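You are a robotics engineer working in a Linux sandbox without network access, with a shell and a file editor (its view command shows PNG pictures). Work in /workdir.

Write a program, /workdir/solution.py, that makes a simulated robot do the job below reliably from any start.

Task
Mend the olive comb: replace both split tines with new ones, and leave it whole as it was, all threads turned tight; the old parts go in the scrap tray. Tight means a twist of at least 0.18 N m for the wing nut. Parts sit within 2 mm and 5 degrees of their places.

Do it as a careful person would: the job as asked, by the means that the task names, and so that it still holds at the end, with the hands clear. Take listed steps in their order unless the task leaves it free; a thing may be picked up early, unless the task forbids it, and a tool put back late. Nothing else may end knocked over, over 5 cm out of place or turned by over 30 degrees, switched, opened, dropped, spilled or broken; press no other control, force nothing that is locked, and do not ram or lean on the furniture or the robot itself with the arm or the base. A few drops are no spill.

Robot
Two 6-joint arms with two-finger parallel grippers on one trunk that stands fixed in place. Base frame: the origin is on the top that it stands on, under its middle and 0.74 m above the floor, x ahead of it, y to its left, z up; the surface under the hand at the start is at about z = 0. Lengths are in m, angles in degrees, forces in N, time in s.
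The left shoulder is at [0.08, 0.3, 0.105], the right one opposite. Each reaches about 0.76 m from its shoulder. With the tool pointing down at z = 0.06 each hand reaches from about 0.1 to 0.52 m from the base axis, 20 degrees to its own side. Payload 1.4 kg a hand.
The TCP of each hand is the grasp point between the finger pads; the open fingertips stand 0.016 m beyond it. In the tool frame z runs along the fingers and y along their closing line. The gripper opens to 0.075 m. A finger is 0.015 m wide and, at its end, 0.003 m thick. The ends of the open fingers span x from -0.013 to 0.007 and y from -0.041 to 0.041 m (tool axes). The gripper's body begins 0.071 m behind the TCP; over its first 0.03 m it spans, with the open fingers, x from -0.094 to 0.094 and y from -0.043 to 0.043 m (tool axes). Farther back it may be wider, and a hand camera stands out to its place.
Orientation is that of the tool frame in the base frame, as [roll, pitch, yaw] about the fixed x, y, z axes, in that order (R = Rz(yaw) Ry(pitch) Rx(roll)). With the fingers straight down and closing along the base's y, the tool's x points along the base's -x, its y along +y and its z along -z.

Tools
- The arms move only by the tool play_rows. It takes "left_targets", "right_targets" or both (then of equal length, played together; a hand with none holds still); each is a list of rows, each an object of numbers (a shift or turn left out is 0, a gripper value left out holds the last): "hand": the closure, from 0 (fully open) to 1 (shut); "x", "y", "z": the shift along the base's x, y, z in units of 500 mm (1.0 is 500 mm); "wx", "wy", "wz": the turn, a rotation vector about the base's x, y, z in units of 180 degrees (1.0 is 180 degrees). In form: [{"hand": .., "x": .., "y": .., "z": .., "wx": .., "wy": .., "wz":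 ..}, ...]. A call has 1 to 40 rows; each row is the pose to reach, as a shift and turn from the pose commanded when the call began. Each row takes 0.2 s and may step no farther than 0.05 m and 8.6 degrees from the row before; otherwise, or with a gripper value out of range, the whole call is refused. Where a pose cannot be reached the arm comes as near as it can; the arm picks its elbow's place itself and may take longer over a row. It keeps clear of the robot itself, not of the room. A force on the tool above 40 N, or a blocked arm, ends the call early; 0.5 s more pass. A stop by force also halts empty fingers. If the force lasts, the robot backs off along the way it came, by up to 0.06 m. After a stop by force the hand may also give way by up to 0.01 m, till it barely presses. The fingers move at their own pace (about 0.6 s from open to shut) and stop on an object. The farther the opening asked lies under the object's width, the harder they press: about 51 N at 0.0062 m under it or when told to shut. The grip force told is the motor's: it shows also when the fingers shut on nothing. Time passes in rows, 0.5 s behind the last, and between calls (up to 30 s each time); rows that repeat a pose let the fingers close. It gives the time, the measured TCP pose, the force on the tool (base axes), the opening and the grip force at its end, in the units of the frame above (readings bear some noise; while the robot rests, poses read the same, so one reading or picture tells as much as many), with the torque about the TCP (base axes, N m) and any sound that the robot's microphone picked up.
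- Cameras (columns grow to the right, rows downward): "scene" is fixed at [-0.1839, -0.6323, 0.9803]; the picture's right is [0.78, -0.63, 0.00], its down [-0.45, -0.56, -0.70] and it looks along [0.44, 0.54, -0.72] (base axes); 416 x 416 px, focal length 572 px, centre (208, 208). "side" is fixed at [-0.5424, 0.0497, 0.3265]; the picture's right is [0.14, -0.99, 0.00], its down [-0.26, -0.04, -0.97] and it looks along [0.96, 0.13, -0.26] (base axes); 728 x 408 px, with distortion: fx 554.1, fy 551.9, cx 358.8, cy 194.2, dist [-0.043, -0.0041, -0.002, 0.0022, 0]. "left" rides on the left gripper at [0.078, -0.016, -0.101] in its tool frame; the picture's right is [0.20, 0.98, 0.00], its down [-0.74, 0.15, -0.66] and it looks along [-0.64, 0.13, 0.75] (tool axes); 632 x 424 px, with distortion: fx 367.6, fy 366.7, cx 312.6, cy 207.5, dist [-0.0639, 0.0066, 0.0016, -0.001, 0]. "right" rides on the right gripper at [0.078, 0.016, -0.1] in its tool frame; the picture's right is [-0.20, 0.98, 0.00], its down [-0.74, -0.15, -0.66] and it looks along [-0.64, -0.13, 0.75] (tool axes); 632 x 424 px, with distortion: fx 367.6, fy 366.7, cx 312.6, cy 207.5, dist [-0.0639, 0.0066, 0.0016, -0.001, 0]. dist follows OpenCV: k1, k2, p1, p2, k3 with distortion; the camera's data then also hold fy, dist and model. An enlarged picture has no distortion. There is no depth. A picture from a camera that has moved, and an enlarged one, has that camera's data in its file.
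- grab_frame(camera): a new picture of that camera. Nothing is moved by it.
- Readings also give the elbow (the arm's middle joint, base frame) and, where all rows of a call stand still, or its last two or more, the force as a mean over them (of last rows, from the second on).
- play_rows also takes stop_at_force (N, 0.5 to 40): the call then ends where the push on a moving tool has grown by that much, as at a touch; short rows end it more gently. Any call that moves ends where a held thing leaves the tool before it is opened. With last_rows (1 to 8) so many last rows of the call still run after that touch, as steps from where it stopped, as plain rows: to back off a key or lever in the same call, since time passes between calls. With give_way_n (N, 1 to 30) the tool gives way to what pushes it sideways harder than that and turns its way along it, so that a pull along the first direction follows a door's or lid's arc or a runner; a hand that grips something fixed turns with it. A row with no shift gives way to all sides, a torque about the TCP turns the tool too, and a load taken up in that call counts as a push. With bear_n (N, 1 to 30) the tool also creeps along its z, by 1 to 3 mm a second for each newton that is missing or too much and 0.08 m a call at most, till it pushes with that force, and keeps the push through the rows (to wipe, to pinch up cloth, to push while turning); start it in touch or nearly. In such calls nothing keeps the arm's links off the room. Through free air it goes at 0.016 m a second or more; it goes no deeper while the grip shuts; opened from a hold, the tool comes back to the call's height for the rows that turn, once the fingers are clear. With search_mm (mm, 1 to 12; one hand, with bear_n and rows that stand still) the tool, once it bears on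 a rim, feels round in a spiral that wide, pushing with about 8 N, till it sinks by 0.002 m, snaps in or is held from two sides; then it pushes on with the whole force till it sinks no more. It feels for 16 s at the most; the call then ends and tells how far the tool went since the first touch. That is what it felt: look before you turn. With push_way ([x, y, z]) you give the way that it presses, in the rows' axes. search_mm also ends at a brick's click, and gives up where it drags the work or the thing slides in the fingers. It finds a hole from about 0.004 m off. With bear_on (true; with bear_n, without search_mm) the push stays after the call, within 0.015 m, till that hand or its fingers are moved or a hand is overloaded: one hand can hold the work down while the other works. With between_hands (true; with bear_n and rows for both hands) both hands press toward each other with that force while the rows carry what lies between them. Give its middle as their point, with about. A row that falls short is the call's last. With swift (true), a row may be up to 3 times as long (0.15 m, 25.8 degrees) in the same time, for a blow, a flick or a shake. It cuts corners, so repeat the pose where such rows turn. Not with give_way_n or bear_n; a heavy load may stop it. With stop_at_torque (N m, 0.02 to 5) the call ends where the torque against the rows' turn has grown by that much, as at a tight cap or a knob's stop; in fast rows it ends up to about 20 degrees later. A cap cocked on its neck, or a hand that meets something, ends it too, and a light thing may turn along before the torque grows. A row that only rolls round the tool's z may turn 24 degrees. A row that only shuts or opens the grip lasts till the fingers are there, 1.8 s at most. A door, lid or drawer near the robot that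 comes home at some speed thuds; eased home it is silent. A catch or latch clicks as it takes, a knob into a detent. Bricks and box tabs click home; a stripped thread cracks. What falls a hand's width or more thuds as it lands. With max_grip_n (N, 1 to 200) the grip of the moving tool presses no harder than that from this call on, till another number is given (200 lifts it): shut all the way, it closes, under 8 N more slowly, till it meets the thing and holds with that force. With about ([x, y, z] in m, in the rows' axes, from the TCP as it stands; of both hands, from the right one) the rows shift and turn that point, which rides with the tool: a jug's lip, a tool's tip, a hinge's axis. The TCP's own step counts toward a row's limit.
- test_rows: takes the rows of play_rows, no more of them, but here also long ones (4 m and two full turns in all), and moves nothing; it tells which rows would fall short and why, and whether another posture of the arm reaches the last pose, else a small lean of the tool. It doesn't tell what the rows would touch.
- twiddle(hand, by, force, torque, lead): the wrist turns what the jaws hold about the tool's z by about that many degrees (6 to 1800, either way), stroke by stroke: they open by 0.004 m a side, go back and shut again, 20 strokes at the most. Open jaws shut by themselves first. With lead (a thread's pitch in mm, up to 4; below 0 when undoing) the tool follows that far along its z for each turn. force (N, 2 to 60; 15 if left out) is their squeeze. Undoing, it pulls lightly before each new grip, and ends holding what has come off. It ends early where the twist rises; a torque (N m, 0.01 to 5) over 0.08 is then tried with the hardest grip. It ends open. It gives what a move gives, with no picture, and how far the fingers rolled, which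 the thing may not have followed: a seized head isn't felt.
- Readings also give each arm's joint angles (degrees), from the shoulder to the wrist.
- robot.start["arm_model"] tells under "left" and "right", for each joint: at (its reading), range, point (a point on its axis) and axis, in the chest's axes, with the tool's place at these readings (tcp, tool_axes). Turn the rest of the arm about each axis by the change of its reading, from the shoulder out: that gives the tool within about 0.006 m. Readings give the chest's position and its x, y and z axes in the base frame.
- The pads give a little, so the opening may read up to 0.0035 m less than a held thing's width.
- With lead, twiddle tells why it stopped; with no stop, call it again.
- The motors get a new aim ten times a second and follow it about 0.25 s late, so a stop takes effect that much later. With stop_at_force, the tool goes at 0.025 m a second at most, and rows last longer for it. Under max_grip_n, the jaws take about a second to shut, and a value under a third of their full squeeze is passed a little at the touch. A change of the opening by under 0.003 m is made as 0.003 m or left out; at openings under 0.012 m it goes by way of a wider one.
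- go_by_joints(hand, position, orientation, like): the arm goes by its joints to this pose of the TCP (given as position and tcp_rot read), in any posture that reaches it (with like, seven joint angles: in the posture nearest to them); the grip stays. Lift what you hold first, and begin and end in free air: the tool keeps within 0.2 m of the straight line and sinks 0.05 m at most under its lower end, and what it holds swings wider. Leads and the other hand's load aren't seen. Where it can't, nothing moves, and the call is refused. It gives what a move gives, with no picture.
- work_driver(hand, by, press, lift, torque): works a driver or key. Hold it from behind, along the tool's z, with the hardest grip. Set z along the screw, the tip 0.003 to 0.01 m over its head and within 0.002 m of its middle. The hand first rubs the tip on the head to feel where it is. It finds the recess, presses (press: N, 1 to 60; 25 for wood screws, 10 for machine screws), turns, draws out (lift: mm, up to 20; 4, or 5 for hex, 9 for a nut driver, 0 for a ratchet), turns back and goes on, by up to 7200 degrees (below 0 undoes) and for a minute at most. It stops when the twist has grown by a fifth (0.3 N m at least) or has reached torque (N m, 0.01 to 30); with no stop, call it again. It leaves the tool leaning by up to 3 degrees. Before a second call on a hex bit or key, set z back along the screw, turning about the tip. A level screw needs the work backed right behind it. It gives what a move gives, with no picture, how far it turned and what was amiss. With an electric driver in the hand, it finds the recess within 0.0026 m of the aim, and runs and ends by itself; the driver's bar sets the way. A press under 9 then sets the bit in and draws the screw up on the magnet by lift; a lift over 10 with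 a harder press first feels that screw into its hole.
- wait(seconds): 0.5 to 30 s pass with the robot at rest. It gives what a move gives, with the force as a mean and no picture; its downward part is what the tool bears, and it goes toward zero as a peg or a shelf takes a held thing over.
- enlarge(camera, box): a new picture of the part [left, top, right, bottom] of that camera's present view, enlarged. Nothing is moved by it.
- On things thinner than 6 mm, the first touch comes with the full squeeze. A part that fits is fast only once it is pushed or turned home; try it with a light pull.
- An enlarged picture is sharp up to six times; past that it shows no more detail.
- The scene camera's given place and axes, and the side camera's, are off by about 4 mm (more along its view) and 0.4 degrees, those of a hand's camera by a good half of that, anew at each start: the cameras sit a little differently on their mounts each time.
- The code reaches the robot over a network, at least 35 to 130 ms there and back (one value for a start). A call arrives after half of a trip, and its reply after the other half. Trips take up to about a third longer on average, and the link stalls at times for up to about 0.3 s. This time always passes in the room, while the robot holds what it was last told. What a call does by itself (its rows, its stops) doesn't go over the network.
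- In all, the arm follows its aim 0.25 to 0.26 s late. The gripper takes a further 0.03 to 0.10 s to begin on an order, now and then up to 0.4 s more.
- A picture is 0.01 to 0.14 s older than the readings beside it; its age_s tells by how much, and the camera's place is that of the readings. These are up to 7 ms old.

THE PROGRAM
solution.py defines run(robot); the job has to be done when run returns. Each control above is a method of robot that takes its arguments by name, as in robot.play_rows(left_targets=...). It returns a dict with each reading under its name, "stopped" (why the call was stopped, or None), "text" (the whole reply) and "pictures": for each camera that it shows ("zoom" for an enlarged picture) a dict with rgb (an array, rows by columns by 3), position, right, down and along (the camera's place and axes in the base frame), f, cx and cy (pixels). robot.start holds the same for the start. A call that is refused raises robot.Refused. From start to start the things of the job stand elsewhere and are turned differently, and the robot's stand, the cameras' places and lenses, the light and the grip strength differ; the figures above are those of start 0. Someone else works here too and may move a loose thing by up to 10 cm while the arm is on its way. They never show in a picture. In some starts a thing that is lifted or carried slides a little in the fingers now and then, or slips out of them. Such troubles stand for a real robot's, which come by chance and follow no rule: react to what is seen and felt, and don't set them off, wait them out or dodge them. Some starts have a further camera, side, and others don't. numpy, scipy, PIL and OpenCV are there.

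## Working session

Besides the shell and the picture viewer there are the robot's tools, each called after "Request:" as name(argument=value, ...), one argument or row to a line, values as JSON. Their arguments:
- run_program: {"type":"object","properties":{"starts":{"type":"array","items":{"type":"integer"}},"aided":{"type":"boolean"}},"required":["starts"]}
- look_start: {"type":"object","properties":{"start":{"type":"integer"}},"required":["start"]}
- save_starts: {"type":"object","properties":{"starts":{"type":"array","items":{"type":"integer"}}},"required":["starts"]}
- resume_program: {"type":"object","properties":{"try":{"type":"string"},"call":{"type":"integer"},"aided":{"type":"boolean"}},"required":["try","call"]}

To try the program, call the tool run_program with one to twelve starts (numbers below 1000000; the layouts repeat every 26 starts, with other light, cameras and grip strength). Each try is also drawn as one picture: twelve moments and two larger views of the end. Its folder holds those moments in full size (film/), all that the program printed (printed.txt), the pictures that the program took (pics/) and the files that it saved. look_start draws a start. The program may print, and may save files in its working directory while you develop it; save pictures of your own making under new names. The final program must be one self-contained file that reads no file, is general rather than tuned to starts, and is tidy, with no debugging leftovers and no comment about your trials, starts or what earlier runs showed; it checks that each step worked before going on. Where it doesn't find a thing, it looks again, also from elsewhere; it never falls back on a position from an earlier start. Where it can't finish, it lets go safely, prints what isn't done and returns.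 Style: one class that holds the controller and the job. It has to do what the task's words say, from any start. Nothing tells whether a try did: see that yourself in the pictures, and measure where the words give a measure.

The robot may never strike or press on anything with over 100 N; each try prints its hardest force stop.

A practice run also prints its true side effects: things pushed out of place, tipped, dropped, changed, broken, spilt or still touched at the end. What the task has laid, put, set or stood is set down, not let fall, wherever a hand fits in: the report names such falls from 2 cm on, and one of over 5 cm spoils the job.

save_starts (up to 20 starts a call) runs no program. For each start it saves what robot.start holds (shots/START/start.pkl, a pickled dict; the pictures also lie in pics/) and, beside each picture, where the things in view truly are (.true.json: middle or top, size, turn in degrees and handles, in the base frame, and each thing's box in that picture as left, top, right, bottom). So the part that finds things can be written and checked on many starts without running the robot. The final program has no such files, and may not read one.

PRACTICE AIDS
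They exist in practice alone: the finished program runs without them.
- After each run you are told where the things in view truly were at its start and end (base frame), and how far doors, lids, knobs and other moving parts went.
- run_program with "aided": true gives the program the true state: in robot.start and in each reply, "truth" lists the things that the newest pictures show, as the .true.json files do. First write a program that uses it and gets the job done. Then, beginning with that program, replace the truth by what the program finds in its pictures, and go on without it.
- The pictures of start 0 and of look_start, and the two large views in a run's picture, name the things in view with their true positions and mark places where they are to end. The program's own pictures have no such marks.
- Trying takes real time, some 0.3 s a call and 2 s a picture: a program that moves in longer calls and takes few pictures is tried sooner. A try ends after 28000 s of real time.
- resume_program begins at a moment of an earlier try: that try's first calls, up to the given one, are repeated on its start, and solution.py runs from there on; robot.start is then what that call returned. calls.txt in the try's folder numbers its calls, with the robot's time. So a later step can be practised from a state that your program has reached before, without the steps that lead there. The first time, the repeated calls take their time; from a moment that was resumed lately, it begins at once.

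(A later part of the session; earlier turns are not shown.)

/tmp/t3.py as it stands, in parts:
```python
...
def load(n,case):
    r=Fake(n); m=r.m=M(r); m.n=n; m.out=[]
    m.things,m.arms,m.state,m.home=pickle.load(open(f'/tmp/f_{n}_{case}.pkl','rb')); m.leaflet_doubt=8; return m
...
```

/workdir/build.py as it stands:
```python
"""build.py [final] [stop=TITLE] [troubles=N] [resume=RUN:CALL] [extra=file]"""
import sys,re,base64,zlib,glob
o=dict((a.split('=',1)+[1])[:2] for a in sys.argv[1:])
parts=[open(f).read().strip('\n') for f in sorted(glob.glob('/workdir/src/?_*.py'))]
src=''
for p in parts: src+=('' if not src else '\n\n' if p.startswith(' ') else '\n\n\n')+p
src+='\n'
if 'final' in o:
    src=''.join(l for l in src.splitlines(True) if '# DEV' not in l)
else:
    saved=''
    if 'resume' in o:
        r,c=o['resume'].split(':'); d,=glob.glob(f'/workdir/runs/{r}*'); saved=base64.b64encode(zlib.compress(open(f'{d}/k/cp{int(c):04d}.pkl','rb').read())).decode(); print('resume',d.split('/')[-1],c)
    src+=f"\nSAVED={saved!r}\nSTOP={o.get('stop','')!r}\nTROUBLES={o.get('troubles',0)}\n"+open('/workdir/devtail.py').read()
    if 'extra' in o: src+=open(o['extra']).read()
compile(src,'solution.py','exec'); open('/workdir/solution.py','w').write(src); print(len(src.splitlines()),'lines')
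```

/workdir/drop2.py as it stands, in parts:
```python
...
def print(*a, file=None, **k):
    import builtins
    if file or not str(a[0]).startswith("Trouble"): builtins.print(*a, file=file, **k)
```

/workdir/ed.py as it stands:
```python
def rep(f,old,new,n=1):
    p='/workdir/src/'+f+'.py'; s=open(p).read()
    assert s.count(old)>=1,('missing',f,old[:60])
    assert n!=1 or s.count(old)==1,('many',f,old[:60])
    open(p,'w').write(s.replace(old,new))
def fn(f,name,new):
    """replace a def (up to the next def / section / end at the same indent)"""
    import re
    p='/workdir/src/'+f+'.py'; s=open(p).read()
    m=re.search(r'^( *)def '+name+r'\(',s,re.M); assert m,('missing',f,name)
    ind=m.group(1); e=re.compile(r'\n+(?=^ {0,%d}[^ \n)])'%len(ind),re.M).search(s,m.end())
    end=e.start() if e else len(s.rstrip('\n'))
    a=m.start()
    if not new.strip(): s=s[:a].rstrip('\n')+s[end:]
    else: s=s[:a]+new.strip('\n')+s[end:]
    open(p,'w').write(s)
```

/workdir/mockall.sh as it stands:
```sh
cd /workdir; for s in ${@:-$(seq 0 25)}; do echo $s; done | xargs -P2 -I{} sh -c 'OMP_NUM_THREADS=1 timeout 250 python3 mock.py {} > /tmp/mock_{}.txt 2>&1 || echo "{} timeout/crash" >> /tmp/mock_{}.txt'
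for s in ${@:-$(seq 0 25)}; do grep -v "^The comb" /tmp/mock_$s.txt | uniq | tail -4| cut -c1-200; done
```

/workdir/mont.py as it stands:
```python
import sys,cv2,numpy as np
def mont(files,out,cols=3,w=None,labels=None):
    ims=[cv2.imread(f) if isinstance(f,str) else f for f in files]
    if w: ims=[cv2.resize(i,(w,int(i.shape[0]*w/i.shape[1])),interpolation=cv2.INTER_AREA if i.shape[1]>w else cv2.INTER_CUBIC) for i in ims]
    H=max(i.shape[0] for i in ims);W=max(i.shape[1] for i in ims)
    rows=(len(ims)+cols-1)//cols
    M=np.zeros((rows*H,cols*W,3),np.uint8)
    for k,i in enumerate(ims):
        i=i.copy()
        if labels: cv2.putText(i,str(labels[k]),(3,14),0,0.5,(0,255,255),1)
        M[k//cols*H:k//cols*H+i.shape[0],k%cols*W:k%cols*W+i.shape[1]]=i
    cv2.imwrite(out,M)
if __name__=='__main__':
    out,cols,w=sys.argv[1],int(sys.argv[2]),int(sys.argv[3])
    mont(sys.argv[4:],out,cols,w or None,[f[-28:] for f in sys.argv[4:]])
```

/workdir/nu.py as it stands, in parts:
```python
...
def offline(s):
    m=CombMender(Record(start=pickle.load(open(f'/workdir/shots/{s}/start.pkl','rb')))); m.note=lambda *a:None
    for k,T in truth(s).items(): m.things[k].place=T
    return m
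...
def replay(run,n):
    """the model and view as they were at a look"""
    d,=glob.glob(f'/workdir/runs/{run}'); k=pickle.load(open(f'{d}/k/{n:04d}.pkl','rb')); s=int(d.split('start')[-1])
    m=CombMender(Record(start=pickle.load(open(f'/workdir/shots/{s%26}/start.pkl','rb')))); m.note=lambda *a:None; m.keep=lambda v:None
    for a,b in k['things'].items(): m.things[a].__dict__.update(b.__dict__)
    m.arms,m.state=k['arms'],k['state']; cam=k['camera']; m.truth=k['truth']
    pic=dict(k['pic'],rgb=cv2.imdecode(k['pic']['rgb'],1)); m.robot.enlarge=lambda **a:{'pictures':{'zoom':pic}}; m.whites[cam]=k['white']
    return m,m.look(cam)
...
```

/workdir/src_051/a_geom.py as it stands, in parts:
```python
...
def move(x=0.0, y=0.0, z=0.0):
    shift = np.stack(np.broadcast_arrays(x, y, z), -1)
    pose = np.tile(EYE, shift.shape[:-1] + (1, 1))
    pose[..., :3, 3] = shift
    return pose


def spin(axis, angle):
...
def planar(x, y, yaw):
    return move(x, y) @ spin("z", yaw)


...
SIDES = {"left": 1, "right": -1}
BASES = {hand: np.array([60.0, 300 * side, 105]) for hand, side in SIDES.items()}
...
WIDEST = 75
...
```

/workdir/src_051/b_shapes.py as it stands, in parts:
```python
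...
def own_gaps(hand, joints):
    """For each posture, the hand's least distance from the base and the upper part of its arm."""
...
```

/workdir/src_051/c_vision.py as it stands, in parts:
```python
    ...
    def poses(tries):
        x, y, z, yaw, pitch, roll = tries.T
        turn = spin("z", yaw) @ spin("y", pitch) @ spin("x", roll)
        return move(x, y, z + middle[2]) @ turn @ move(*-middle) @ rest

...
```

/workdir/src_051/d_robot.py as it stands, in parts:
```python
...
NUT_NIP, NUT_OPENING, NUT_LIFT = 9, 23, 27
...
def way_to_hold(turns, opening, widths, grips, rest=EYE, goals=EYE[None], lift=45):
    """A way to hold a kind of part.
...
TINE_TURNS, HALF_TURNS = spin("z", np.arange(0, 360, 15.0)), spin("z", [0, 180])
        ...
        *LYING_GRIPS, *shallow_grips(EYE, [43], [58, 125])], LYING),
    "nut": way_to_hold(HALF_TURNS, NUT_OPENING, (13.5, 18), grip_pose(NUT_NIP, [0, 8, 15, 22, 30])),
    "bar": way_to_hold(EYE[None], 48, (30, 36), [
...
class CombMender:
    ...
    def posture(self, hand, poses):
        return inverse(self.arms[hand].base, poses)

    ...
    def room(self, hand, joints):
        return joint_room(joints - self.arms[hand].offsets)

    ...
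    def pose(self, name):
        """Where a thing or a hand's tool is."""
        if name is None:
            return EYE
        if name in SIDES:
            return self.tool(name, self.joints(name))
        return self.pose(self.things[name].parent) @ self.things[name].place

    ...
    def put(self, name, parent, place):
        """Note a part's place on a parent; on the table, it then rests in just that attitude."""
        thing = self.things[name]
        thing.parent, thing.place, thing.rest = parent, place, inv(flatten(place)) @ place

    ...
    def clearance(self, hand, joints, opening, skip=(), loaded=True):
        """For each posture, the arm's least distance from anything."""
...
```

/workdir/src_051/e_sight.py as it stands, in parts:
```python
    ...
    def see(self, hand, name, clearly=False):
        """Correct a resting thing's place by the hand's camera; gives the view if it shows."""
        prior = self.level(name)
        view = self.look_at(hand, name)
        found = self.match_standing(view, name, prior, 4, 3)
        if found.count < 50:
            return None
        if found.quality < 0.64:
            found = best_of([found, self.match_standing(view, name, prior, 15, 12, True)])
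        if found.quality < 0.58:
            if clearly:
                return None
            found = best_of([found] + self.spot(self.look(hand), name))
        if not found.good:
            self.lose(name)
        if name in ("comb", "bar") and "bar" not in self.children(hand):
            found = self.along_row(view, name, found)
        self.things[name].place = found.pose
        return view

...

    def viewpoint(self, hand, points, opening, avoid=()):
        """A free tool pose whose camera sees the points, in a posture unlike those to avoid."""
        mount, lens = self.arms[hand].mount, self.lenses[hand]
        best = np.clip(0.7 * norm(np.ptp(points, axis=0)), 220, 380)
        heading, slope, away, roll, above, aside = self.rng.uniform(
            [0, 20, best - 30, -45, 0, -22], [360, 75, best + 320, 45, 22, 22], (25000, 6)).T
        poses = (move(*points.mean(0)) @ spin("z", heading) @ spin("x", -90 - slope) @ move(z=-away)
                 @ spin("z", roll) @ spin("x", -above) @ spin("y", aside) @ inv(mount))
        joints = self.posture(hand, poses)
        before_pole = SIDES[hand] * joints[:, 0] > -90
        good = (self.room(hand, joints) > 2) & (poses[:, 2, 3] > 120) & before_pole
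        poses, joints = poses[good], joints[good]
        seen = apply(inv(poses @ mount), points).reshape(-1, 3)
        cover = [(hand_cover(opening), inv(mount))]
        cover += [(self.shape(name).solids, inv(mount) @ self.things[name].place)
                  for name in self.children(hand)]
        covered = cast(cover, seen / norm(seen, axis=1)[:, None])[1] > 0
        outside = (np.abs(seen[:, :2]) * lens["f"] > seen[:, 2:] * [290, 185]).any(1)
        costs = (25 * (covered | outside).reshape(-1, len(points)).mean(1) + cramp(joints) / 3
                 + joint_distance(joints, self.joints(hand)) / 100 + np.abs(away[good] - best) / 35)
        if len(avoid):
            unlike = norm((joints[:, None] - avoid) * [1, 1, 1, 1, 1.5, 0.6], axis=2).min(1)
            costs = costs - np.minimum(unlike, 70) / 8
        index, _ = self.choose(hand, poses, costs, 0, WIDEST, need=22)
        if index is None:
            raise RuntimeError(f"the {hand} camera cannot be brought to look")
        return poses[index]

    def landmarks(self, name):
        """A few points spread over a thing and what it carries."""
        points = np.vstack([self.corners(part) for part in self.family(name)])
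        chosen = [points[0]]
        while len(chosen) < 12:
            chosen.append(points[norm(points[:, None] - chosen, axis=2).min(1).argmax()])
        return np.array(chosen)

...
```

View /workdir/v/a.png

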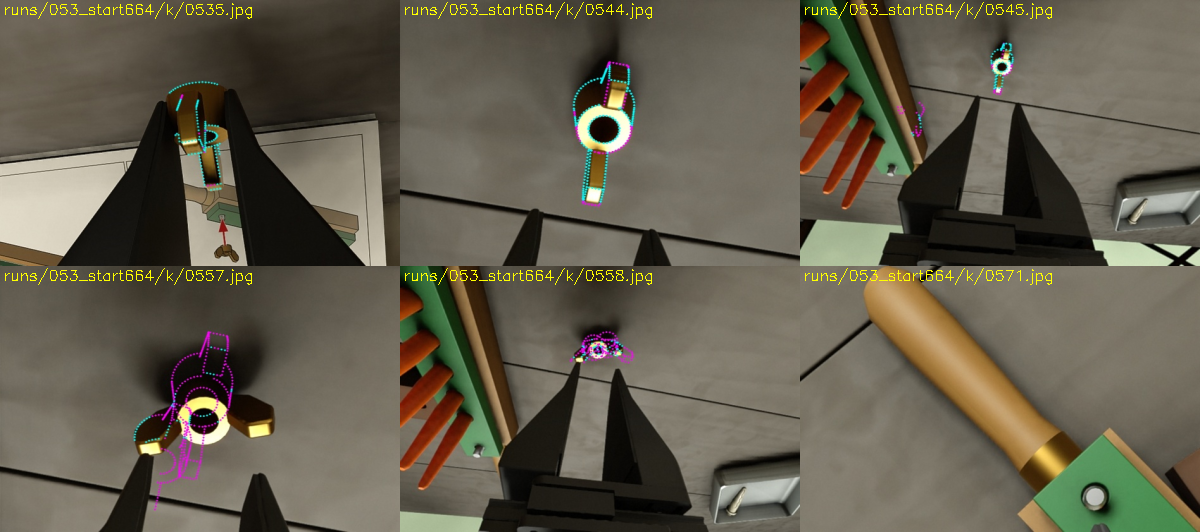

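```bash
cd /workdir && awk '$1==545||$1==558||$1==605||$1==606' runs/053_start664/log.txt | grep match | cut -c1-130; sed -n '1,/def spot/p' src/e_sight.py; sed -n '/def track/,/def views_of/p' src/e_sight.py; grep -n -A8 "^def best_of" src/c_vision.py; python3 - <<'EOF'
import pickle,numpy as np
L=pickle.load(open('runs/053_start664/calls.pkl','rb'))
for n,k,a,r in L:
    if 542<=n<=552 or 604<=n<=612:
        if 'left_position' in r: print(n,k,np.round(np.array(r['left_position'])*1000,1),r['left_tcp_rot'],r['left_ft_force'],len(a.get('left_targets',[])))
EOF
```

```text
545 837 match left second nut q 0.62 n 89 [ 1.9  0.6 -0.4 -0.  -0.1  2.5] False
545 837 match left second nut q 0.60 n 90 [-1.  -1.2 -0.4 -0.   0.1  4.5] False
545 837 match left second nut q 0.24 n 33 [-3.1 -0.1  0.3  0.   0.1  0.2] False
558 854 match left second nut q 0.29 n 89 [-2.4  5.6  0.   0.  -0.   1.4] False
558 854 match left second nut q 0.26 n 90 [ 2.6 -2.6  0.1 -0.  -0.  -0.3] False
558 854 match left second nut q 0.19 n 101 [-1.7  0.6  0.1 -0.   0.   0.3] False
605 939 match left second nut q 0.57 n 258 [ 2.2 -1.6 -1.   0.5 -0.2  0.2] False
605 939 match left second nut q 0.58 n 259 [ 2.2 -1.6 -1.1  0.5 -0.2  0.1] True
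606 939 match left second nut q 0.62 n 94 [ 1.3  0.7 -0.6 -0.  -0.1  1.7] False
606 939 match left second nut q 0.63 n 92 [-0.6 -0.1 -0.5  0.   0.1  3. ] False
606 939 match left second nut q 0.18 n 36 [ 1.3  0.5  0.1 -0.  -0.  -0.4] False

    # ---- seeing

    def look(self, camera, middle=None, radius=0):
        """A view from a camera, enlarged on the ball of this radius round any middle given."""
        lens, arm = self.lenses[camera], self.arms.get(camera)
        size = np.array(lens["rgb"].shape[1::-1])
        centre = half = size / 2
        if middle is not None:
            pose = self.pose(camera) @ arm.mount if arm else camera_pose(lens)
            seen = apply(inv(pose), middle)
            scale = lens["f"] / max(seen[2], 30)
            half = half * np.clip(radius * scale / half[1], 1 / 6, 1)
            centre = np.clip(seen[:2] * scale + [lens["cx"], lens["cy"]], half, size - half)
        box = np.rint(np.r_[centre - half, centre + half]).astype(int).tolist()
        picture = self.robot.enlarge(camera=camera, box=box)["pictures"]["zoom"]
        view = make_view(picture, camera_pose(picture), self.whites.get(camera))
        view.camera, view.cover, self.whites[camera] = camera, [], view.white
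        if arm:
            view.pose = self.pose(camera) @ arm.mount
            view.cover = [(hand_cover(self.opening(camera)), inv(arm.mount))]
        hide(view, np.vstack([POLE] + [self.arm_spheres(hand) for hand in SIDES if hand != camera]))
        self.keep(view)  # DEV
        return view

    def look_at(self, camera, name, pose=None):
        points = np.vstack([self.corners(part) for part in self.family(name)])
        if pose is not None:
            points = apply(pose @ inv(self.pose(name)), points)
        middle = (points.min(0) + points.max(0)) / 2
        return self.look(camera, middle, 1.1 * norm(points - middle, axis=1).max() + 12)

    def surroundings(self, view, name, hollow=("tray",)):
        """The parts that a view may show beside a thing and what it carries."""
        others = self.known() + self.children(view.camera)
        return [(self.shape(other).solids, inv(view.pose) @ self.pose(other)) for other in others
                if other not in (*self.family(name), *hollow)] + view.cover

    def match(self, view, name, prior, cov, coarse=False):
        """Fit a thing with all that it carries to a view; the pose found is in the base frame."""
        origin, parts = inv(self.pose(name)), [name] if name == "tray" else self.family(name)
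        model = [(self.shape(part).solids, origin @ self.pose(part)) for part in parts]
        sight, prior = (view, model, self.surroundings(view, name)), inv(view.pose) @ prior
        start = search(sight, prior, cov, self.rng) if coarse else None
        found = fit([sight], prior, cov, start, (20, 10, 5, 3))
        self.note("match", view.camera, name, "q %.2f n %d" % (found.quality, found.count), to_vector(inv(prior) @ found.pose).round(1), coarse)  # DEV
        found.seen, found.pose = found.pose, view.pose @ found.pose
        found.good = found.quality > 0.48 and found.count >= 25
        return found

    def match_standing(self, view, name, prior, shift, turn, coarse=False):
        """Fit a thing that rests on the table, within about shift and turn of the prior."""
        height, lean = (2, 4) if self.things[name].hold else (0.5, 0.3)
        cov = spread((shift, shift, height), (lean, lean, turn), inv(self.things[name].rest))
        if view.camera in SIDES:
            errors = (1.5, 0.6) if self.arms[view.camera].calibrated else (6, 2.5)
            cov = cov + spread(*errors, inv(prior) @ self.pose(view.camera))
        return self.match(view, name, prior, cov, coarse)

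    def spot(self, view, name):
    def track(self, hand, points, name):
        """The match of a part that lies anyhow on which the views of some points agree best."""
        views = list(self.views_of(hand, points))
        thing, solids, matches = self.things[name], self.shape(name).solids, []
        material = solids[0].material
        layers = [colour_layer(view, self.surroundings(view, name, ()), material, self.rng)
                  for view in views]
        middle = move(*np.mean([solid.middle for solid in solids], 0))
        poses = trace(layers, solids, RESTS[thing.kind][0], True, self.rng)
        for rest in RESTS[thing.kind]:
            poses += trace(layers, solids, rest, False, self.rng)
        for thing.place in poses:
            found, fits = Record(pose=thing.place, cov=spread(3, 10, middle)), []
            for view in views * 2:
                found = self.match(view, name, found.pose, found.cov + spread(1.5, 2, middle))
                fits.append((found.quality, found.count))
            qualities, counts = np.array(fits[len(views):]).T
            found.quality, found.count = qualities @ counts / max(counts.sum(), 1), counts.sum()
            found.good = found.quality > 0.48 and (counts >= 20).sum() > 1
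            matches.append(found)
        thing.place = None
        self.note("track", name, "q %.2f" % best_of(matches).quality, best_of(matches).count, to_vector(best_of(matches).pose).round())  # DEV
        return best_of(matches)

    def views_of(self, hand, points):
195:def best_of(matches):
196-    """Of rival matches, the one that the picture bears out most."""
197-    return max(matches, key=lambda found: (found.good, (found.quality - 0.4) * found.count ** 0.4))
198-
199-
200-def colour_maps(view, blur):
201-    """For each material, how much every pixel looks like it."""
202-    if blur not in view.maps:
203-        tint, light = view.features[..., :2], view.features[..., 2]
542 play_rows [307.3 258.  178.3] [179.4, 17.4, 167.4] [0.1, -1.1, -1.2] 0
543 play_rows [428.8  60.7  73.6] [177.9, 8.2, 88.9] [-1.6, 1.7, -1.0] 10
546 play_rows [428.9  62.1  67.8] [178.5, 7.7, 89.8] [-1.1, 1.3, -0.4] 1
547 play_rows [432.   63.8  29.4] [177.6, 7.6, 90.5] [-2.1, 0.6, 2.3] 4
548 play_rows [433.2  64.1  28.6] [177.5, 7.7, 90.6] [-1.4, 2.6, 1.7] 1
549 play_rows [433.6  64.8  28.5] [177.8, 7.5, 90.5] [-2.4, 2.2, 1.4] 1
550 play_rows [434.   65.1  28.4] [178.2, 7.6, 90.5] [-1.6, 0.1, 2.5] 1
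551 play_rows [432.9  63.8  28.5] [178.2, 7.5, 90.4] [-0.8, 0.1, 1.3] 1
552 play_rows [429.5  65.9  30. ] [178.9, 7.1, 90.8] [-0.9, 1.1, 2.2] 1
604 play_rows [430.8  62.7  66.1] [178.3, 7.6, 89.0] [2.1, -2.4, -0.9] 2
607 play_rows [433.9  64.7  25.7] [178.2, 7.7, 89.0] [0.2, -0.4, 2.1] 4
608 play_rows [432.7  64.7  22.6] [178.6, 7.5, 89.3] [-3.8, 2.2, -0.1] 1
609 play_rows [430.4  66.   21.2] [179.3, 7.1, 89.3] [-5.9, 3.4, -0.2] 1
610 play_rows [432.3  64.2  21.4] [178.8, 7.4, 89.2] [-3.7, 1.9, -0.9] 1
611 play_rows [432.2  63.6  22. ] [178.7, 7.5, 89.1] [2.1, -1.7, 0.0] 1
612 play_rows [432.5  63.3  21.9] [178.6, 7.5, 89.1] [1.8, -0.2, 0.3] 1
```

```bash
cd /workdir && cat > /tmp/t1.py <<'EOF'
exec(open('/workdir/nu.py').read())
m,v=replay('053_start664',498)
n='second nut'; m.put(n,None,planar(110,167,-95)); P=m.landmarks(n)
ch=m.choose
def choose(hand,poses,costs,*a,**k):
    o=np.argsort(costs); J=m.posture(hand,poses[o]); g=m.clearance(hand,J[:2500],WIDEST,(),False); og=own_gaps(hand,J[:2500])
    print(len(poses),'free',(g>22).sum(),'first',np.flatnonzero(g>22)[:3],'>12:',(g>12).sum(),'own>22',(og>22).sum(),'costs',costs[o][[0,min(1500,len(o)-1)]],costs[o][:2500][g>22][:2],costs[o][:2500][g>12][:2], 'max',g.max())
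    return ch(hand,poses,costs,*a,**k)
m.choose=choose
print(m.arms['right'].parked,m.pose('right')[:3,3],m.arms['left'].barred)
for i in range(4):
    try: print(m.viewpoint('left',P,WIDEST)[:3,3])
    except RuntimeError as e: print(e)
EOF
PYTHONPATH=/workdir python3 /tmp/t1.py
```

```text
Traceback (most recent call last):
  File "/tmp/t1.py", line 1, in <module>
    exec(open('/workdir/nu.py').read())
    ~~~~^^^^^^^^^^^^^^^^^^^^^^^^^^^^^^^
  File "<string>", line 2, in <module>
  File "<string>", line 11, in <module>
ModuleNotFoundError: No module named 'cv2'
```

```bash
cd /workdir && cp /tmp/t1.py t_1.py && python3 t_1.py
```

```text
True [ 223.28 -437.49  178.8 ] []
9 free 1 first [0] >12: 3 own>22 8 costs [ 1.42 10.11] [1.42] [1.42 2.24] max 30.0
[204.61 141.75 124.41]
9 free 0 first [] >12: 0 own>22 9 costs [ 2.54 37.08] [] [] max -4.880365930657717
the left camera cannot be brought to look
5 free 1 first [1] >12: 1 own>22 5 costs [2.22 7.91] [4.29] [4.29] max 30.0
[168.19 111.59 128.04]
5 free 0 first [] >12: 0 own>22 4 costs [ 5.13 28.86] [] [] max -22.307706608037392
the left camera cannot be brought to look
```

```bash
cd /workdir && cat > t_2.py <<'EOF'
exec(open('/workdir/nu.py').read())
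m=offline(14); hand='left'; mount=m.arms[hand].mount; g=m.rng
def count(x,y,lo,hi,zmin=120,N=25000):
    heading, slope, away, roll, above, aside = g.uniform(lo,hi,(N,6)).T
    poses = (move(x,y,10) @ spin("z", heading) @ spin("x", -90 - slope) @ move(z=-away)@ spin("z", roll) @ spin("x", -above) @ spin("y", aside) @ inv(mount))
    J=m.posture(hand,poses); good=(m.room(hand,J)>2)&(poses[:,2,3]>zmin)&(J[:,0]>-90)
    return (own_gaps(hand,J[good])>22).sum() if good.any() else 0
t=time.time()
for lo,hi in (([0,20,190,-45,0,-22],[360,75,540,45,22,22]),([0,20,190,-60,0,-32],[360,110,540,60,24,32])):
    print('y:   ',*['%4d'%y for y in range(-300,601,100)])
    for x in (0,60,110,160,220,300,450,600): print('x %3d'%x,*['%4d'%count(x,y,lo,hi) for y in range(-300,601,100)])
print((time.time()-t)/160, BASES)
EOF
python3 t_2.py
```

```text
y:    -300 -200 -100    0  100  200  300  400  500  600
x   0  334  657  682  438   73    0    0    0   59  361
x  60  395  598  660  448   78    0    0    0   39  525
x 110  354  662  675  447   77    2    0    0   81  646
x 160  322  607  678  495  121    6    0   14  201  798
x 220  317  609  737  572  213   52   27   63  444  911
x 300  239  511  737  747  579  381  327  451  815 1038
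x 450  110  321  661  928 1051 1030 1099 1097 1127  936
x 600   37  106  235  468  653  723  759  784  589  444
y:    -300 -200 -100    0  100  200  300  400  500  600
x   0  320  581  846  804  525  118    5  127  689 1102
x  60  299  568  857  815  512   91    0  137  777 1253
x 110  319  636  877  875  562  164   11  252  857 1300
x 160  291  566  861  977  729  352  167  429 1009 1319
x 220  261  547  937 1118 1025  740  590  838 1180 1384
x 300  239  486  831 1215 1298 1178 1178 1219 1346 1402
x 450  167  292  556  918 1206 1319 1406 1304 1189  960
x 600   91  165  241  356  497  636  653  605  491  370
0.03470456898212433 {'left': array([ 60., 300., 105.]), 'right': array([  60., -300.,  105.])}
```

```bash
cd /workdir && cat > e_3.py <<'EOF'
from ed import *
rep('e_sight','''    def viewpoint(self, hand, points, opening, avoid=()):
''','''    def outlooks(self, hand, middle, best):
        """Tool poses in reach with the camera facing a point, their postures and their ranges."""
        for steepest, widest in ((75, 22), (110, 32)):  # near its foot the arm has to look back
            heading, slope, away, roll, above, aside = self.rng.uniform(
                [0, 20, best - 30, -45, 0, -widest], [360, steepest, best + 320, 45, 22, widest],
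                (25000, 6)).T
            cameras = move(*middle) @ spin("z", heading) @ spin("x", -90 - slope) @ move(z=-away)
            cameras = cameras @ spin("z", roll) @ spin("x", -above) @ spin("y", aside)
            poses = cameras @ inv(self.arms[hand].mount)
            joints = self.posture(hand, poses)
            before_pole = SIDES[hand] * joints[:, 0] > -90
            good = (self.room(hand, joints) > 2) & (poses[:, 2, 3] > 120) & before_pole
            if good.sum() > 100:
                break
        return poses[good], joints[good], away[good]

    def viewpoint(self, hand, points, opening, avoid=()):
''')
rep('e_sight','''        heading, slope, away, roll, above, aside = self.rng.uniform(
            [0, 20, best - 30, -45, 0, -22], [360, 75, best + 320, 45, 22, 22], (25000, 6)).T
        poses = (move(*points.mean(0)) @ spin("z", heading) @ spin("x", -90 - slope) @ move(z=-away)
                 @ spin("z", roll) @ spin("x", -above) @ spin("y", aside) @ inv(mount))
        joints = self.posture(hand, poses)
        before_pole = SIDES[hand] * joints[:, 0] > -90
        good = (self.room(hand, joints) > 2) & (poses[:, 2, 3] > 120) & before_pole
        poses, joints = poses[good], joints[good]
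''','''        poses, joints, away = self.outlooks(hand, points.mean(0), best)
''')
rep('e_sight','np.abs(away[good] - best)','np.abs(away - best)')
rep('d_robot','"nut": way_to_hold(HALF_TURNS, NUT_OPENING, (13.5, 18), grip_pose','"nut": way_to_hold(HALF_TURNS, 29, (13.5, 18), grip_pose')
EOF
python3 e_3.py && python3 t_1.py; awk '$1>=264 && $1<=300' runs/053_start668/log.txt | cut -c1-150 | head -44
```

```text
True [ 223.28 -437.49  178.8 ] []
339 free 17 first [0 1 2] >12: 30 own>22 314 costs [ 1.8  47.17] [1.8  2.05] [1.8  2.05] max 30.0
[146.51 102.55 120.31]
334 free 20 first [0 1 2] >12: 29 own>22 310 costs [ 1.81 53.91] [1.81 2.27] [1.81 2.27] max 30.0
[181.37 146.4  126.81]
333 free 21 first [0 1 2] >12: 34 own>22 315 costs [ 1.78 42.99] [1.78 1.85] [1.78 1.85] max 30.0
[161.55 105.65 121.25]
349 free 13 first [1 2 4] >12: 30 own>22 322 costs [ 1.76 42.02] [2.21 2.21] [1.76 2.21] max 30.0
[149.25 100.16 136.06]
264 461 COUNT 1 2
264 461 ===== fit the first spare cpu 65
264 461 pick first spare left cost 5.4 rank 3
266 465 match left block q 0.61 n 116 [-2.2  8.1 -0.3  0.3  0.1 -0.8] False
266 465 match left block q 0.64 n 116 [ -8.2   4.1  -0.6   0.   -0.  -12. ] True
268 467 match left block q 0.61 n 115 [-1.1  0.3 -0.4  0.   0.2 -1.7] False
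268 467 match left block q 0.62 n 115 [-2.4 -2.3 -0.7  0.   0.1 -8. ] True
270 468 match left block q 0.60 n 108 [ 0.6 -1.1 -0.2  0.   0.3 -0.3] False
270 468 match left block q 0.61 n 113 [-3.2 -4.  -1.  -0.  -0.  -7.9] True
272 470 match left block q 0.61 n 103 [ 0.8  0.1 -0.3  0.1  0.4 -1.5] False
272 470 match left block q 0.66 n 105 [ 0.8 -2.5 -0.2  0.  -0.1 -7.2] True
274 471 match left block q 0.57 n 112 [ 0.2 -0.4 -0.3  0.1  0.1 -1.1] False
274 471 match left block q 0.63 n 117 [-3.6 -3.2 -0.7  0.   0.1 -8.4] True
274 471 TROUBLE RuntimeError: the left hand cannot get into place ['insist', 'fit', 'pick', 'take', 'approach']
276 474 pick first spare left cost 6.0 rank 3
278 475 match left block q 0.48 n 154 [ 0.2  1.7 -0.5 -0.  -0.  -0.6] False
278 475 match left block q 0.46 n 139 [-8.4  8.4 -0.3  0.2 -0.1 20.8] True
280 477 match left block q 0.40 n 195 [-2.   1.4 -0.7  0.2  0.2 -0.7] False
280 477 match left block q 0.39 n 193 [-2.   1.3 -0.7  0.2  0.2 -1. ] True
282 481 match left block q 0.26 n 347 [ 8.5  1.2 -0.5 -0.1  0.5  1.5] False
282 481 match left block q 0.31 n 349 [ 8.4  3.2 -0.2 -0.4  0.5  8.3] True
283 481 spot left block 0.74 [ 582.  403. -135.]
283 481 match left block q 0.80 n 289 [-0.6  2.   0.7  0.   0.4 -0.1] False
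283 481 spot left block 0.74 [582. 403.  47.]
283 481 match left block q 0.80 n 296 [ 0.6 -2.5  0.7 -0.1 -0.5 -1.4] False
283 481 spot left block 0.42 [ 595.  400. -101.]
283 481 TROUBLE RuntimeError: the left hand cannot get into place ['insist', 'fit', 'pick', 'take', 'approach']
285 484 pick first spare left cost 5.5 rank 3
287 487 match left block q 0.83 n 231 [-2.7 -0.5 -0.6 -0.1 -0.2 -0. ] False
293 493 closed on first spare 8.5
295 495 closed on first spare 8.7
295 495 put first spare lean 0 cost 0.0
297 500 match left first spare q 0.79 n 121 [ 3.3  1.9 -1.5  1.3 -1.8 -0.4] False
298 500 match left comb q 0.79 n 431 [ 1.1  0.7 -1.1  0.3  0.4 -0.1] False
298 500 match left comb q 0.29 n 396 [-0.3  0.5 -0.6 -0.   0.   0.1] False
298 500 match left comb q 0.29 n 360 [-0.1  0.3 -0.2  0.  -0.   0. ] False
300 502 closed on first spare 8.7
```

```bash
cd /workdir && k=runs/053_start668/k; python3 mont.py v/a.png 3 440 $k/0266.jpg $k/0272.jpg $k/0287.jpg; grep -n -i "block" src/b_shapes.py; cat runs/04[5-9]_*/log.txt runs/05[2-3]_*/log.txt runs/03[89]_*/log.txt runs/04[12]_*/log.txt | grep "match \(left\|right\) block" | awk '$1>100' | awk '{q=$7; n=$9; b=int(q*10)/10; c[b" "$NF]++; s[b" "$NF]+=n} END{for(k in c) print k, c[k], int(s[k]/c[k])}' | sort
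```

```text
146:        "block": ([cuboid(50, 22, 0, 22, BROWN), *holes(4.3, 22, SPARE_PLACES)],
164:LOAD_SPACE = np.array([(0, 0, 55, 125, 20, 55, 0)])  # holds all that the comb or the block carries
0 False 2 181
0.1 False 4 145
0.2 False 3 281
0.3 False 5 153
0.3 True 2 271
0.4 False 5 140
0.4 True 3 132
0.5 False 3 172
0.5 True 2 99
0.6 False 5 111
0.6 True 5 113
0.7 False 36 223
0.7 True 1 119
0.8 False 109 179
0.8 True 5 257
```

View /workdir/v/a.png

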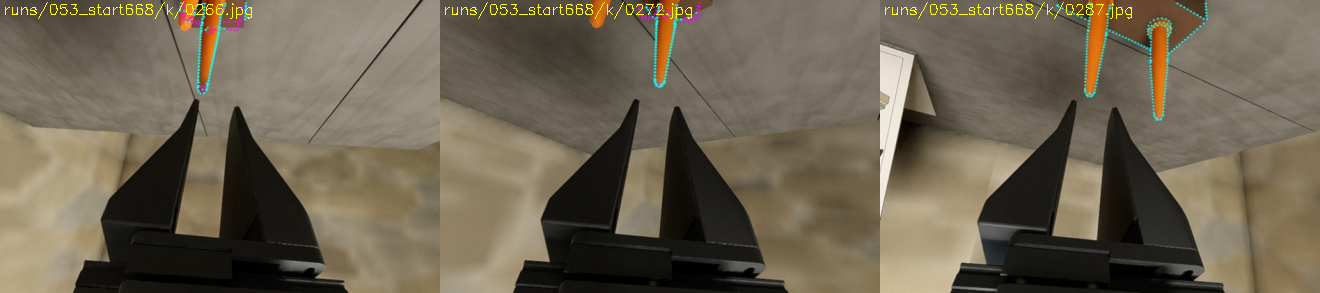

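```bash
cd /workdir && cat > e_4.py <<'EOF'
from ed import *
rep('e_sight','''        if found.quality < 0.58:
            if clearly:
                return None
            found =''','''        if clearly and found.quality < (0.68 if name == "block" else 0.58):
            return None
        if found.quality < 0.58:
            found =''')
EOF
python3 e_4.py
time bash mockall.sh 2>&1 | tail -32
```

```text
0 Pr[ 339 -251] l6:5.0 l18:3.4 l/2 l/0 (69) T419@74 l/0 (75) T306@74 l/5 l/3 l/2 l6:5.0 l/0 l6:5.0 l18:3.4 l/0 l18:3.4 l6:5.0 sim 621 cpu 16
1 Pr[ 374 -245] l18:3.2 l18:3.4 l/0 r/0 (79) T291@67 r/2 (74) T258@73 l/1 l/1 l/0 l18:3.2 l/0 l18:3.2 r18:3.5 relay l/1 r/0 r18:3.5 l18:3.2 sim 641 cpu 18
2 Pr[ 273 -300] l18:3.4 r18:2.0 l/5 r/0 (80) T283@69 r/0 (76) T326@63 l/1 l/3 l/5 l18:3.4 l/0 l18:3.4 r18:2.0 r/0 r18:2.0 l18:3.4 sim 643 cpu 14
3 back2 l6:2.2 l18:3.2 l/2 l/0 (73) T274@74 l/0 (78) T284@75 l/3 l/1 l/2 l6:2.2 l/0 l6:2.2 l18:3.2 l/0 l18:3.2 l6:2.2 sim 612 cpu 14
4 back2 l18:3.2 l6:3.0 l/3 r/2 (69) T291@74 r/0 (78) T264@72 l/1 l/1 l/3 l18:3.2 l/0 l18:3.2 l6:3.0 l/0 l6:3.0 l18:3.2 sim 615 cpu 17
5 back3 slide[ -5. -23.  10.]l116/159 l6:4.8 r18:2.3 l/0 r/0 (77) T325@72 r/0 (79) T275@74 l/3 l/1 l/0 l6:4.8 l/0 l6:4.8 r18:2.3 r/0 r18:2.3 l6:4.8 slide[  5.  23. -10.]r117/150 sim 662 cpu 48
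6 back4 r18:3.2 r12:0.7 r/0 r/4 (50) T341@61 r/0 (67) T433@65 r/1 r/1 r/0 r18:3.2 r/0 r18:3.2 r12:0.7 r/0 r12:0.7 r18:3.2 sim 614 cpu 19
7 Pr[ 245 -407] slide[ 37. -15.  10.]l-114/180 l18:3.2 l18:3.4 l/0 l/0 (80) T313@75 l/2 (64) T310@75 l/1 l/1 l/0 l18:3.2 l/0 l18:3.2 l18:3.4 l/0 l18:3.4 l18:3.2 slide[-37.  15. -10.]l114/180 sim 637 c
8 back2 slide[-40.  15.  10.]l117/150 l6:2.3 l18:3.2 l/2 l/0 (70) T284@74 l/0 (76) T266@74 l/5 l/3 l/2 l6:2.3 l/0 l6:2.3 l18:3.2 l/0 l18:3.2 l6:2.3 slide[ 40. -15. -10.]l116/159 sim 642 cpu 50
9 Pr[ 273 -300] l6:5.6 l18:2.7 l/2 l/0 (72) T349@75 l/0 (72) T301@76 l/5 l/3 l/2 l6:5.6 l/0 l6:5.6 l18:2.7 l/0 l18:2.7 l6:5.6 sim 613 cpu 12
   LIMIT take off the first nut -0.8 [-1.97 55.58 27.25 87.6   0.32 -0.37]
   LIMIT run down the first nut -0.5 [-2.52 55.47 27.47 87.56 -0.66  9.04]
10 back2 slide[-10.  -5.   5.]l116/159 l6:2.2 l18:2.2 l/2 l/0 (78) T297@76 l/0 (73) T342@76 l/3 l/3 l/2 l6:2.2 l/0 l6:2.2 l18:2.2 l/0 l18:2.2 l6:2.2 sim 626 cpu 21
11 Pr[ 197 -463] slide[ -2. -24.   6.]l-116/159 slide[ -4. -12.   5.]l-116/159 r6:2.5 r18:3.2 r/2 r/0 (75) T291@76 r/0 (70) T287@66 l/1 r/5 r/2 r6:2.5 r/0 r6:2.5 r18:3.2 r/0 r18:3.2 r6:2.5 slide[  6. 
12 Pr[ 273 -300] slide[-88. -22.  22.]l117/150 l6:4.8 l18:3.4 l/2 l/0 (73) T263@74 l/0 (81) T328@75 l/7 l/3 l/2 l6:4.8 l/0 l6:4.8 l18:3.4 l/0 l18:3.4 l6:4.8 slide[ 88.  22. -22.]l117/150 sim 636 cpu 5
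13 Pr[ 260 -373] l18:3.4 l18:3.2 l/0 l/0 (77) T266@68 l/0 (73) T278@74 l/5 l/3 l/0 l18:3.4 l/0 l18:3.4 l18:3.2 l/0 l18:3.2 l18:3.4 sim 608 cpu 15
14 Pr[ 223 -437] back3 slide[-35.  -1.   8.]l-114/166 l18:2.5 l6:2.9 l/5 r/0 (35) T349@64 r/0 (37) T318@57 l/1 l/1 l/5 l18:2.5 l/0 l18:2.5 l6:2.9 l/0 l6:2.9 l18:2.5 slide[35.  1. -8.]r-117/150 back3 s
15 Pr[ 133 -501] back3 l18:2.3 r0:5.2 r/1 l/0 (75) T335@75 l/0 (77) T270@73 r/1 r/1 r/1 l18:2.3 l/0 l18:2.3 r0:5.2 r/0 r0:5.2 l18:2.3 sim 647 cpu 17
16 Pr[  60 -513] back2 l18:3.3 r0:3.3 r/1 r/0 (81) T364@71 r/0 (79) T314@75 r/1 r/1 r/1 l18:3.3 l/0 l18:3.3 r0:3.3 r/0 r0:3.3 l18:3.3 sim 639 cpu 17
17 Pr[ 374 -245] slide[ 18. -10.  11.]l116/159 l6:6.4 l18:2.2 l/0 l/0 (73) T347@74 l/0 (74) T318@76 l/3 l/1 l/0 l6:6.4 l/0 l6:6.4 l18:2.2 l/0 l18:2.2 l6:6.4 slide[-18.  10. -11.]l116/159 sim 638 cpu 5
18 back5 slide[ 35.  28. -10.]l114/180 l18:3.4 l18:3.2 l/0 l/0 (75) T355@75 l/3 (65) T331@73 l/3 l/3 l/0 l18:3.4 l/0 l18:3.4 l18:3.2 l/0 l18:3.2 l18:3.4 slide[-35. -28.  10.]l-114/180 sim 630 cpu 53
19 back3 r6:2.4 l6:6.8 r/0 r/0 (72) T273@71 r/0 (76) T266@73 l/1 r/5 r/0 r6:2.4 r/0 r6:2.4 l6:6.8 l/0 l6:6.8 r6:2.4 sim 647 cpu 18
20 Pr[ 378 -300] l18:3.1 l6:6.1 l/3 r/0 (73) T258@74 r/0 (81) T270@76 l/1 l/1 l/3 l18:3.1 l/0 l18:3.1 l6:6.1 l/0 l6:6.1 l18:3.1 sim 618 cpu 18
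21 Pr[ 245 -407] slide[22. 10.  5.]l-114/180 l18:3.0 l18:3.2 l/0 l/0 (76) T274@76 l/0 (75) T255@75 l/1 l/1 l/0 l18:3.0 l/0 l18:3.0 l18:3.2 l/0 l18:3.2 l18:3.0 slide[-22. -10.  -5.]l-114/180 sim 633 cp
22 back3 slide[ 12. -21.   5.]l116/159 l6:6.4 l18:3.2 l/0 l/0 (76) T303@75 l/0 (76) T305@75 l/3 l/3 l/0 l6:6.4 l/0 l6:6.4 l18:3.2 l/0 l18:3.2 l6:6.4 slide[-12.  21.  -5.]l117/150 sim 644 cpu 43
23 Pr[ 197 -463] slide[ 6. 14.  3.]l-116/159 r18:3.4 l6:3.8 r/1 r/0 (78) T266@73 r/0 (76) T259@70 l/1 l/1 r/1 r18:3.4 r/0 r18:3.4 l6:3.8 l/0 l6:3.8 r18:3.4 sim 657 cpu 25
24 Pr[ 270 -337] l18:3.4 l18:3.2 l/0 l/0 (79) T271@73 l/0 (77) T324@71 l/5 l/3 l/0 l18:3.4 l/0 l18:3.4 l18:3.2 l/0 l18:3.2 l18:3.4 sim 613 cpu 13
25 Pr[ 270 -337] slide[15. -3. -1.]l116/159 l6:6.8 l18:3.5 l/0 l/0 (70) T345@76 l/0 (76) T368@76 l/3 l/3 l/0 l6:6.8 l/0 l6:6.8 l18:3.5 l/0 l18:3.5 l6:6.8 sim 618 cpu 16
real	6m32.744s
user	12m36.146s
sys	0m5.782s
```

```bash
cd /workdir && python3 build.py troubles=25 resume=053_start664:477 "stop=tighten the first"
```

```text
resume 053_start664 477
2605 lines
```

Request:
resume_program(
  try="053_start664",
  call=477,
)

```text
start 664: the program ran to its end; ended at 1138 s after 264 calls; force stops 0; side effects: none; picture: runs/054_start664/film.png
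truly, at the start (base frame, m): olive comb middle [0.448, 0.104, 0.026], turned -9.0 degrees; tine middle [0.332, 0.122, 0.058], turned -9.0 degrees; tine middle [0.235, -0.025, 0.054], turned 0.0 degrees; tine middle [0.379, 0.115, 0.058], turned -9.0 degrees; tine middle [0.403, 0.111, 0.058], turned -9.0 degrees; tine middle [0.285, -0.025, 0.054], turned 0.0 degrees; tine middle [0.45, 0.104, 0.058], turned -9.0 degrees; keeper bar middle [0.391, 0.113, 0.036], turned -9.0 degrees; wing nut middle [0.287, 0.129, 0.053], turned -9.0 degrees; wing nut middle [0.495, 0.097, 0.053], turned -9.0 degrees; split tine middle [0.355, 0.119, 0.058], turned -9.0 degrees; split tine middle [0.426, 0.108, 0.058], turned -9.0 degrees; scrap tray top [0.746, -0.133, 0.004], turned 30.0 degrees; leaflet middle [0.569, 0.288, 0.133], turned -5.0 degrees; scrap tray middle [0.746, -0.133, 0.014], turned 30.0 degrees
truly, at the end (base frame, m): olive comb middle [0.351, -0.007, 0.026], turned -102.0 degrees; tine middle [0.376, 0.108, 0.058], turned -87.0 degrees; tine middle [0.356, 0.014, 0.058], turned -56.0 degrees; tine middle [0.366, 0.061, 0.058], turned -87.0 degrees; tine middle [0.361, 0.038, 0.058], turned -94.0 degrees; tine middle [0.371, 0.085, 0.058], turned -116.0 degrees; tine middle [0.351, -0.009, 0.058], turned -87.0 degrees; keeper bar middle [0.364, 0.049, 0.036], turned -102.0 degrees; wing nut middle [0.385, 0.152, 0.053], turned -12.0 degrees; wing nut middle [0.341, -0.053, 0.052], turned -160.0 degrees; split tine middle [0.705, -0.088, 0.01], turned 131.0 degrees; split tine middle [0.742, -0.172, 0.01], turned -144.0 degrees; scrap tray top [0.746, -0.133, 0.004], turned 30.0 degrees; leaflet middle [0.569, 0.288, 0.133], turned -5.0 degrees; scrap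 tray middle [0.746, -0.133, 0.014], turned 30.0 degrees
Trouble: the second nut is not where it was
Trouble: the left camera cannot be brought to look
stopped for study
```

```bash
cd /workdir && grep -v " match \|height\|closed on\| spot " runs/054_start664/log.txt | cut -c1-170 | head -30; grep -h "slide comb" runs/053_start664/log.txt
```

```text
477 736 ===== tighten the second nut cpu 0
477 736 strokes second nut left 6 126.0 least 3.5
477 736 pick second nut left cost 2.0 rank 0
480 739 TROUBLE RuntimeError: the second nut is not where it was ['insist', 'fit_nut', 'start_thread', 'pick', 'take', 'approach', 'see', 'lose']
488 748 track second nut q 0.77 195.0 [110. 167.   1.  -2.   1. -96.]
494 760 track second nut q 0.51 442.0 [115. 171.   5.   2.   1.  84.]
500 777 track second nut q 0.59 131.0 [111. 167.   1.  -3.  -1.  89.]
506 790 track second nut q 0.50 465.0 [116. 170.   4.  -1.   2. -96.]
516 805 track second nut q 0.00 0.0 [302. 150.   0.   0.  -0. -77.]
518 813 TROUBLE RuntimeError: the left camera cannot be brought to look ['insist', 'recover', 'retrieve', 'seek', 'track', 'views_of', 'viewpoint']
526 822 track second nut q 0.77 184.0 [110. 167.   0.   2.   1.  84.]
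532 834 track second nut q 0.49 440.0 [116. 170.   4.  -1.   2. -95.]
538 850 track second nut q 0.69 125.0 [111. 166.   2.  -3.  -0. -95.]
544 863 track second nut q 0.55 413.0 [117. 168.   1.   0.   0.  84.]
544 863 fallen second nut True z 0 lean 0
545 874 strokes second nut right 18 -144.0 least 4.2
545 874 relay second nut
545 874 pick second nut right cost 5.0 rank 0
556 889 put second nut lean 0 cost 0.0
565 898 pick second nut right cost 2.8 rank 0
580 915 hover [0.2 3.1 1.6]
582 918 hover [ 0.3  1.  -1.5]
584 920 hover [1.2 0.8 0.3]
587 923 hover [0.9 0.9 1.4]
589 926 hover [-0.8 -1.1  0.4]
590 928 sinks [-3.9  0.3 -2.9  0.1  0.6  0.4] [0.9, 0.0, 4.0]
593 933 pull second nut 48.9 -> 46.9
596 941 strokes second nut left 6 120.0 least 3.9
686 1082 tighten second nut z 42.4 False 8:0.02 16:0.09 24:0.06 32:0.02 40:0.04 48:0.08 56:0.06 64:0.05 72:0.08 80:0.06 88:0.06 96:0.12 104:0.07 112:0.09 120:0.11 128:0.1
718 1113 tighten second nut z 41.8 False 8:0.04 16:0.07 24:0.06 32:0.03 40:0.04 48:0.07 56:0.07 64:0.08 72:0.06 80:0.08 88:0.08 96:0.06 104:0.10 112:0.13 120:0.12 128:0.1
29 26 slide comb by [-20.  11.   7.] left -114.0 166.0
762 1155 slide comb by [59. 60. 73.] left -114.0 166.0
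770 1169 slide comb by [-12.   6.   3.] left -114.0 166.0
```

```bash
cd /workdir && cat > cy.py <<'EOF'
import pickle,numpy as np,sys
L=pickle.load(open(f'runs/{sys.argv[1]}/calls.pkl','rb'))
last=None
for n,k,a,r in L:
    if r.get('truth'):
        t=r['truth']; t=t['things'] if isinstance(t,dict) else t
        for x in t:
            if x['name']=='olive comb' and 'centre' in x:
                v=np.r_[np.array(x['centre'])*1000,x['yaw']].round()
                if last is None or np.abs(v-last).max()>=float(sys.argv[2]): print(n,k,v,[q for q in a if 'targets' in q],[len(a[q]) for q in a if 'targets' in q]); last=v
EOF
python3 cy.py 053_start664 6; awk '$1>=680 && $1<=775' runs/053_start664/log.txt | grep -v " match \|closed on" | cut -c1-250
```

```text
1 enlarge [448. 104.  26.  -9.] [] []
35 play_rows [436. 118.  26.  -4.] ['left_targets'] [7]
124 play_rows [433. 124.  26.  -4.] ['left_targets'] [1]
191 play_rows [439. 125.  33.  -4.] ['left_targets'] [4]
193 play_rows [433. 126.  26.  -4.] ['left_targets'] [3]
429 play_rows [427. 101.  26. -15.] ['left_targets'] [28]
452 play_rows [336.  -4.  26. -71.] ['left_targets'] [29]
467 play_rows [335.  -5.  26. -77.] ['left_targets'] [28]
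730 play_rows [336.   0.  25. -83.] ['left_targets'] [1]
767 play_rows [443. 106.  26. -11.] ['left_targets'] [29]
775 play_rows [432. 113.  26.  -9.] ['left_targets'] [5]
793 play_rows [436. 119.  26. -15.] ['left_targets'] [1]
813 play_rows [435. 108.  26. -18.] ['left_targets'] [1]
682 1074 height 42.95 seen 43.01
706 1097 tighten second nut z 43.0 False 8:0.00 16:0.02 24:0.02 32:0.07 40:0.08 48:0.08 56:0.05 64:0.10 72:0.06 80:0.00 88:0.05 96:0.07 104:0.05 112:0.08 120:0.07 128:0.10 136:0.11 144:0.06 152:0.10 160:0.10 168:0.11
709 1101 height 42.38 seen 42.22
737 1126 tighten second nut z 42.3 True 8:0.06 16:0.09 24:0.06 32:0.11 40:0.07 48:0.10 56:0.14 64:0.14 72:0.18 80:0.18 88:0.20 92:0.24 96:0.22 100:0.29 104:0.24,2 108:0.31,2 112:0.40,2 116:0.46,2 120:0.38,3
739 1130 ===== tighten the first nut cpu 169
739 1130 strokes first nut left 12 168.0 least 0.2
741 1134 height 42.10 seen 42.34
743 1136 height 42.17 seen 42.29
760 1151 tighten first nut z 42.2 True 8:0.10 16:0.17 24:0.23,1 28:0.18,1 32:0.32,1 36:0.40,1 40:0.49,1 44:0.55,1
762 1155 ===== put the comb back in its place cpu 174
762 1155 slide comb by [59. 60. 73.] left -114.0 166.0
770 1169 ===== probe second nut cpu 175
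770 1169 slide comb by [-12.   6.   3.] left -114.0 166.0
```

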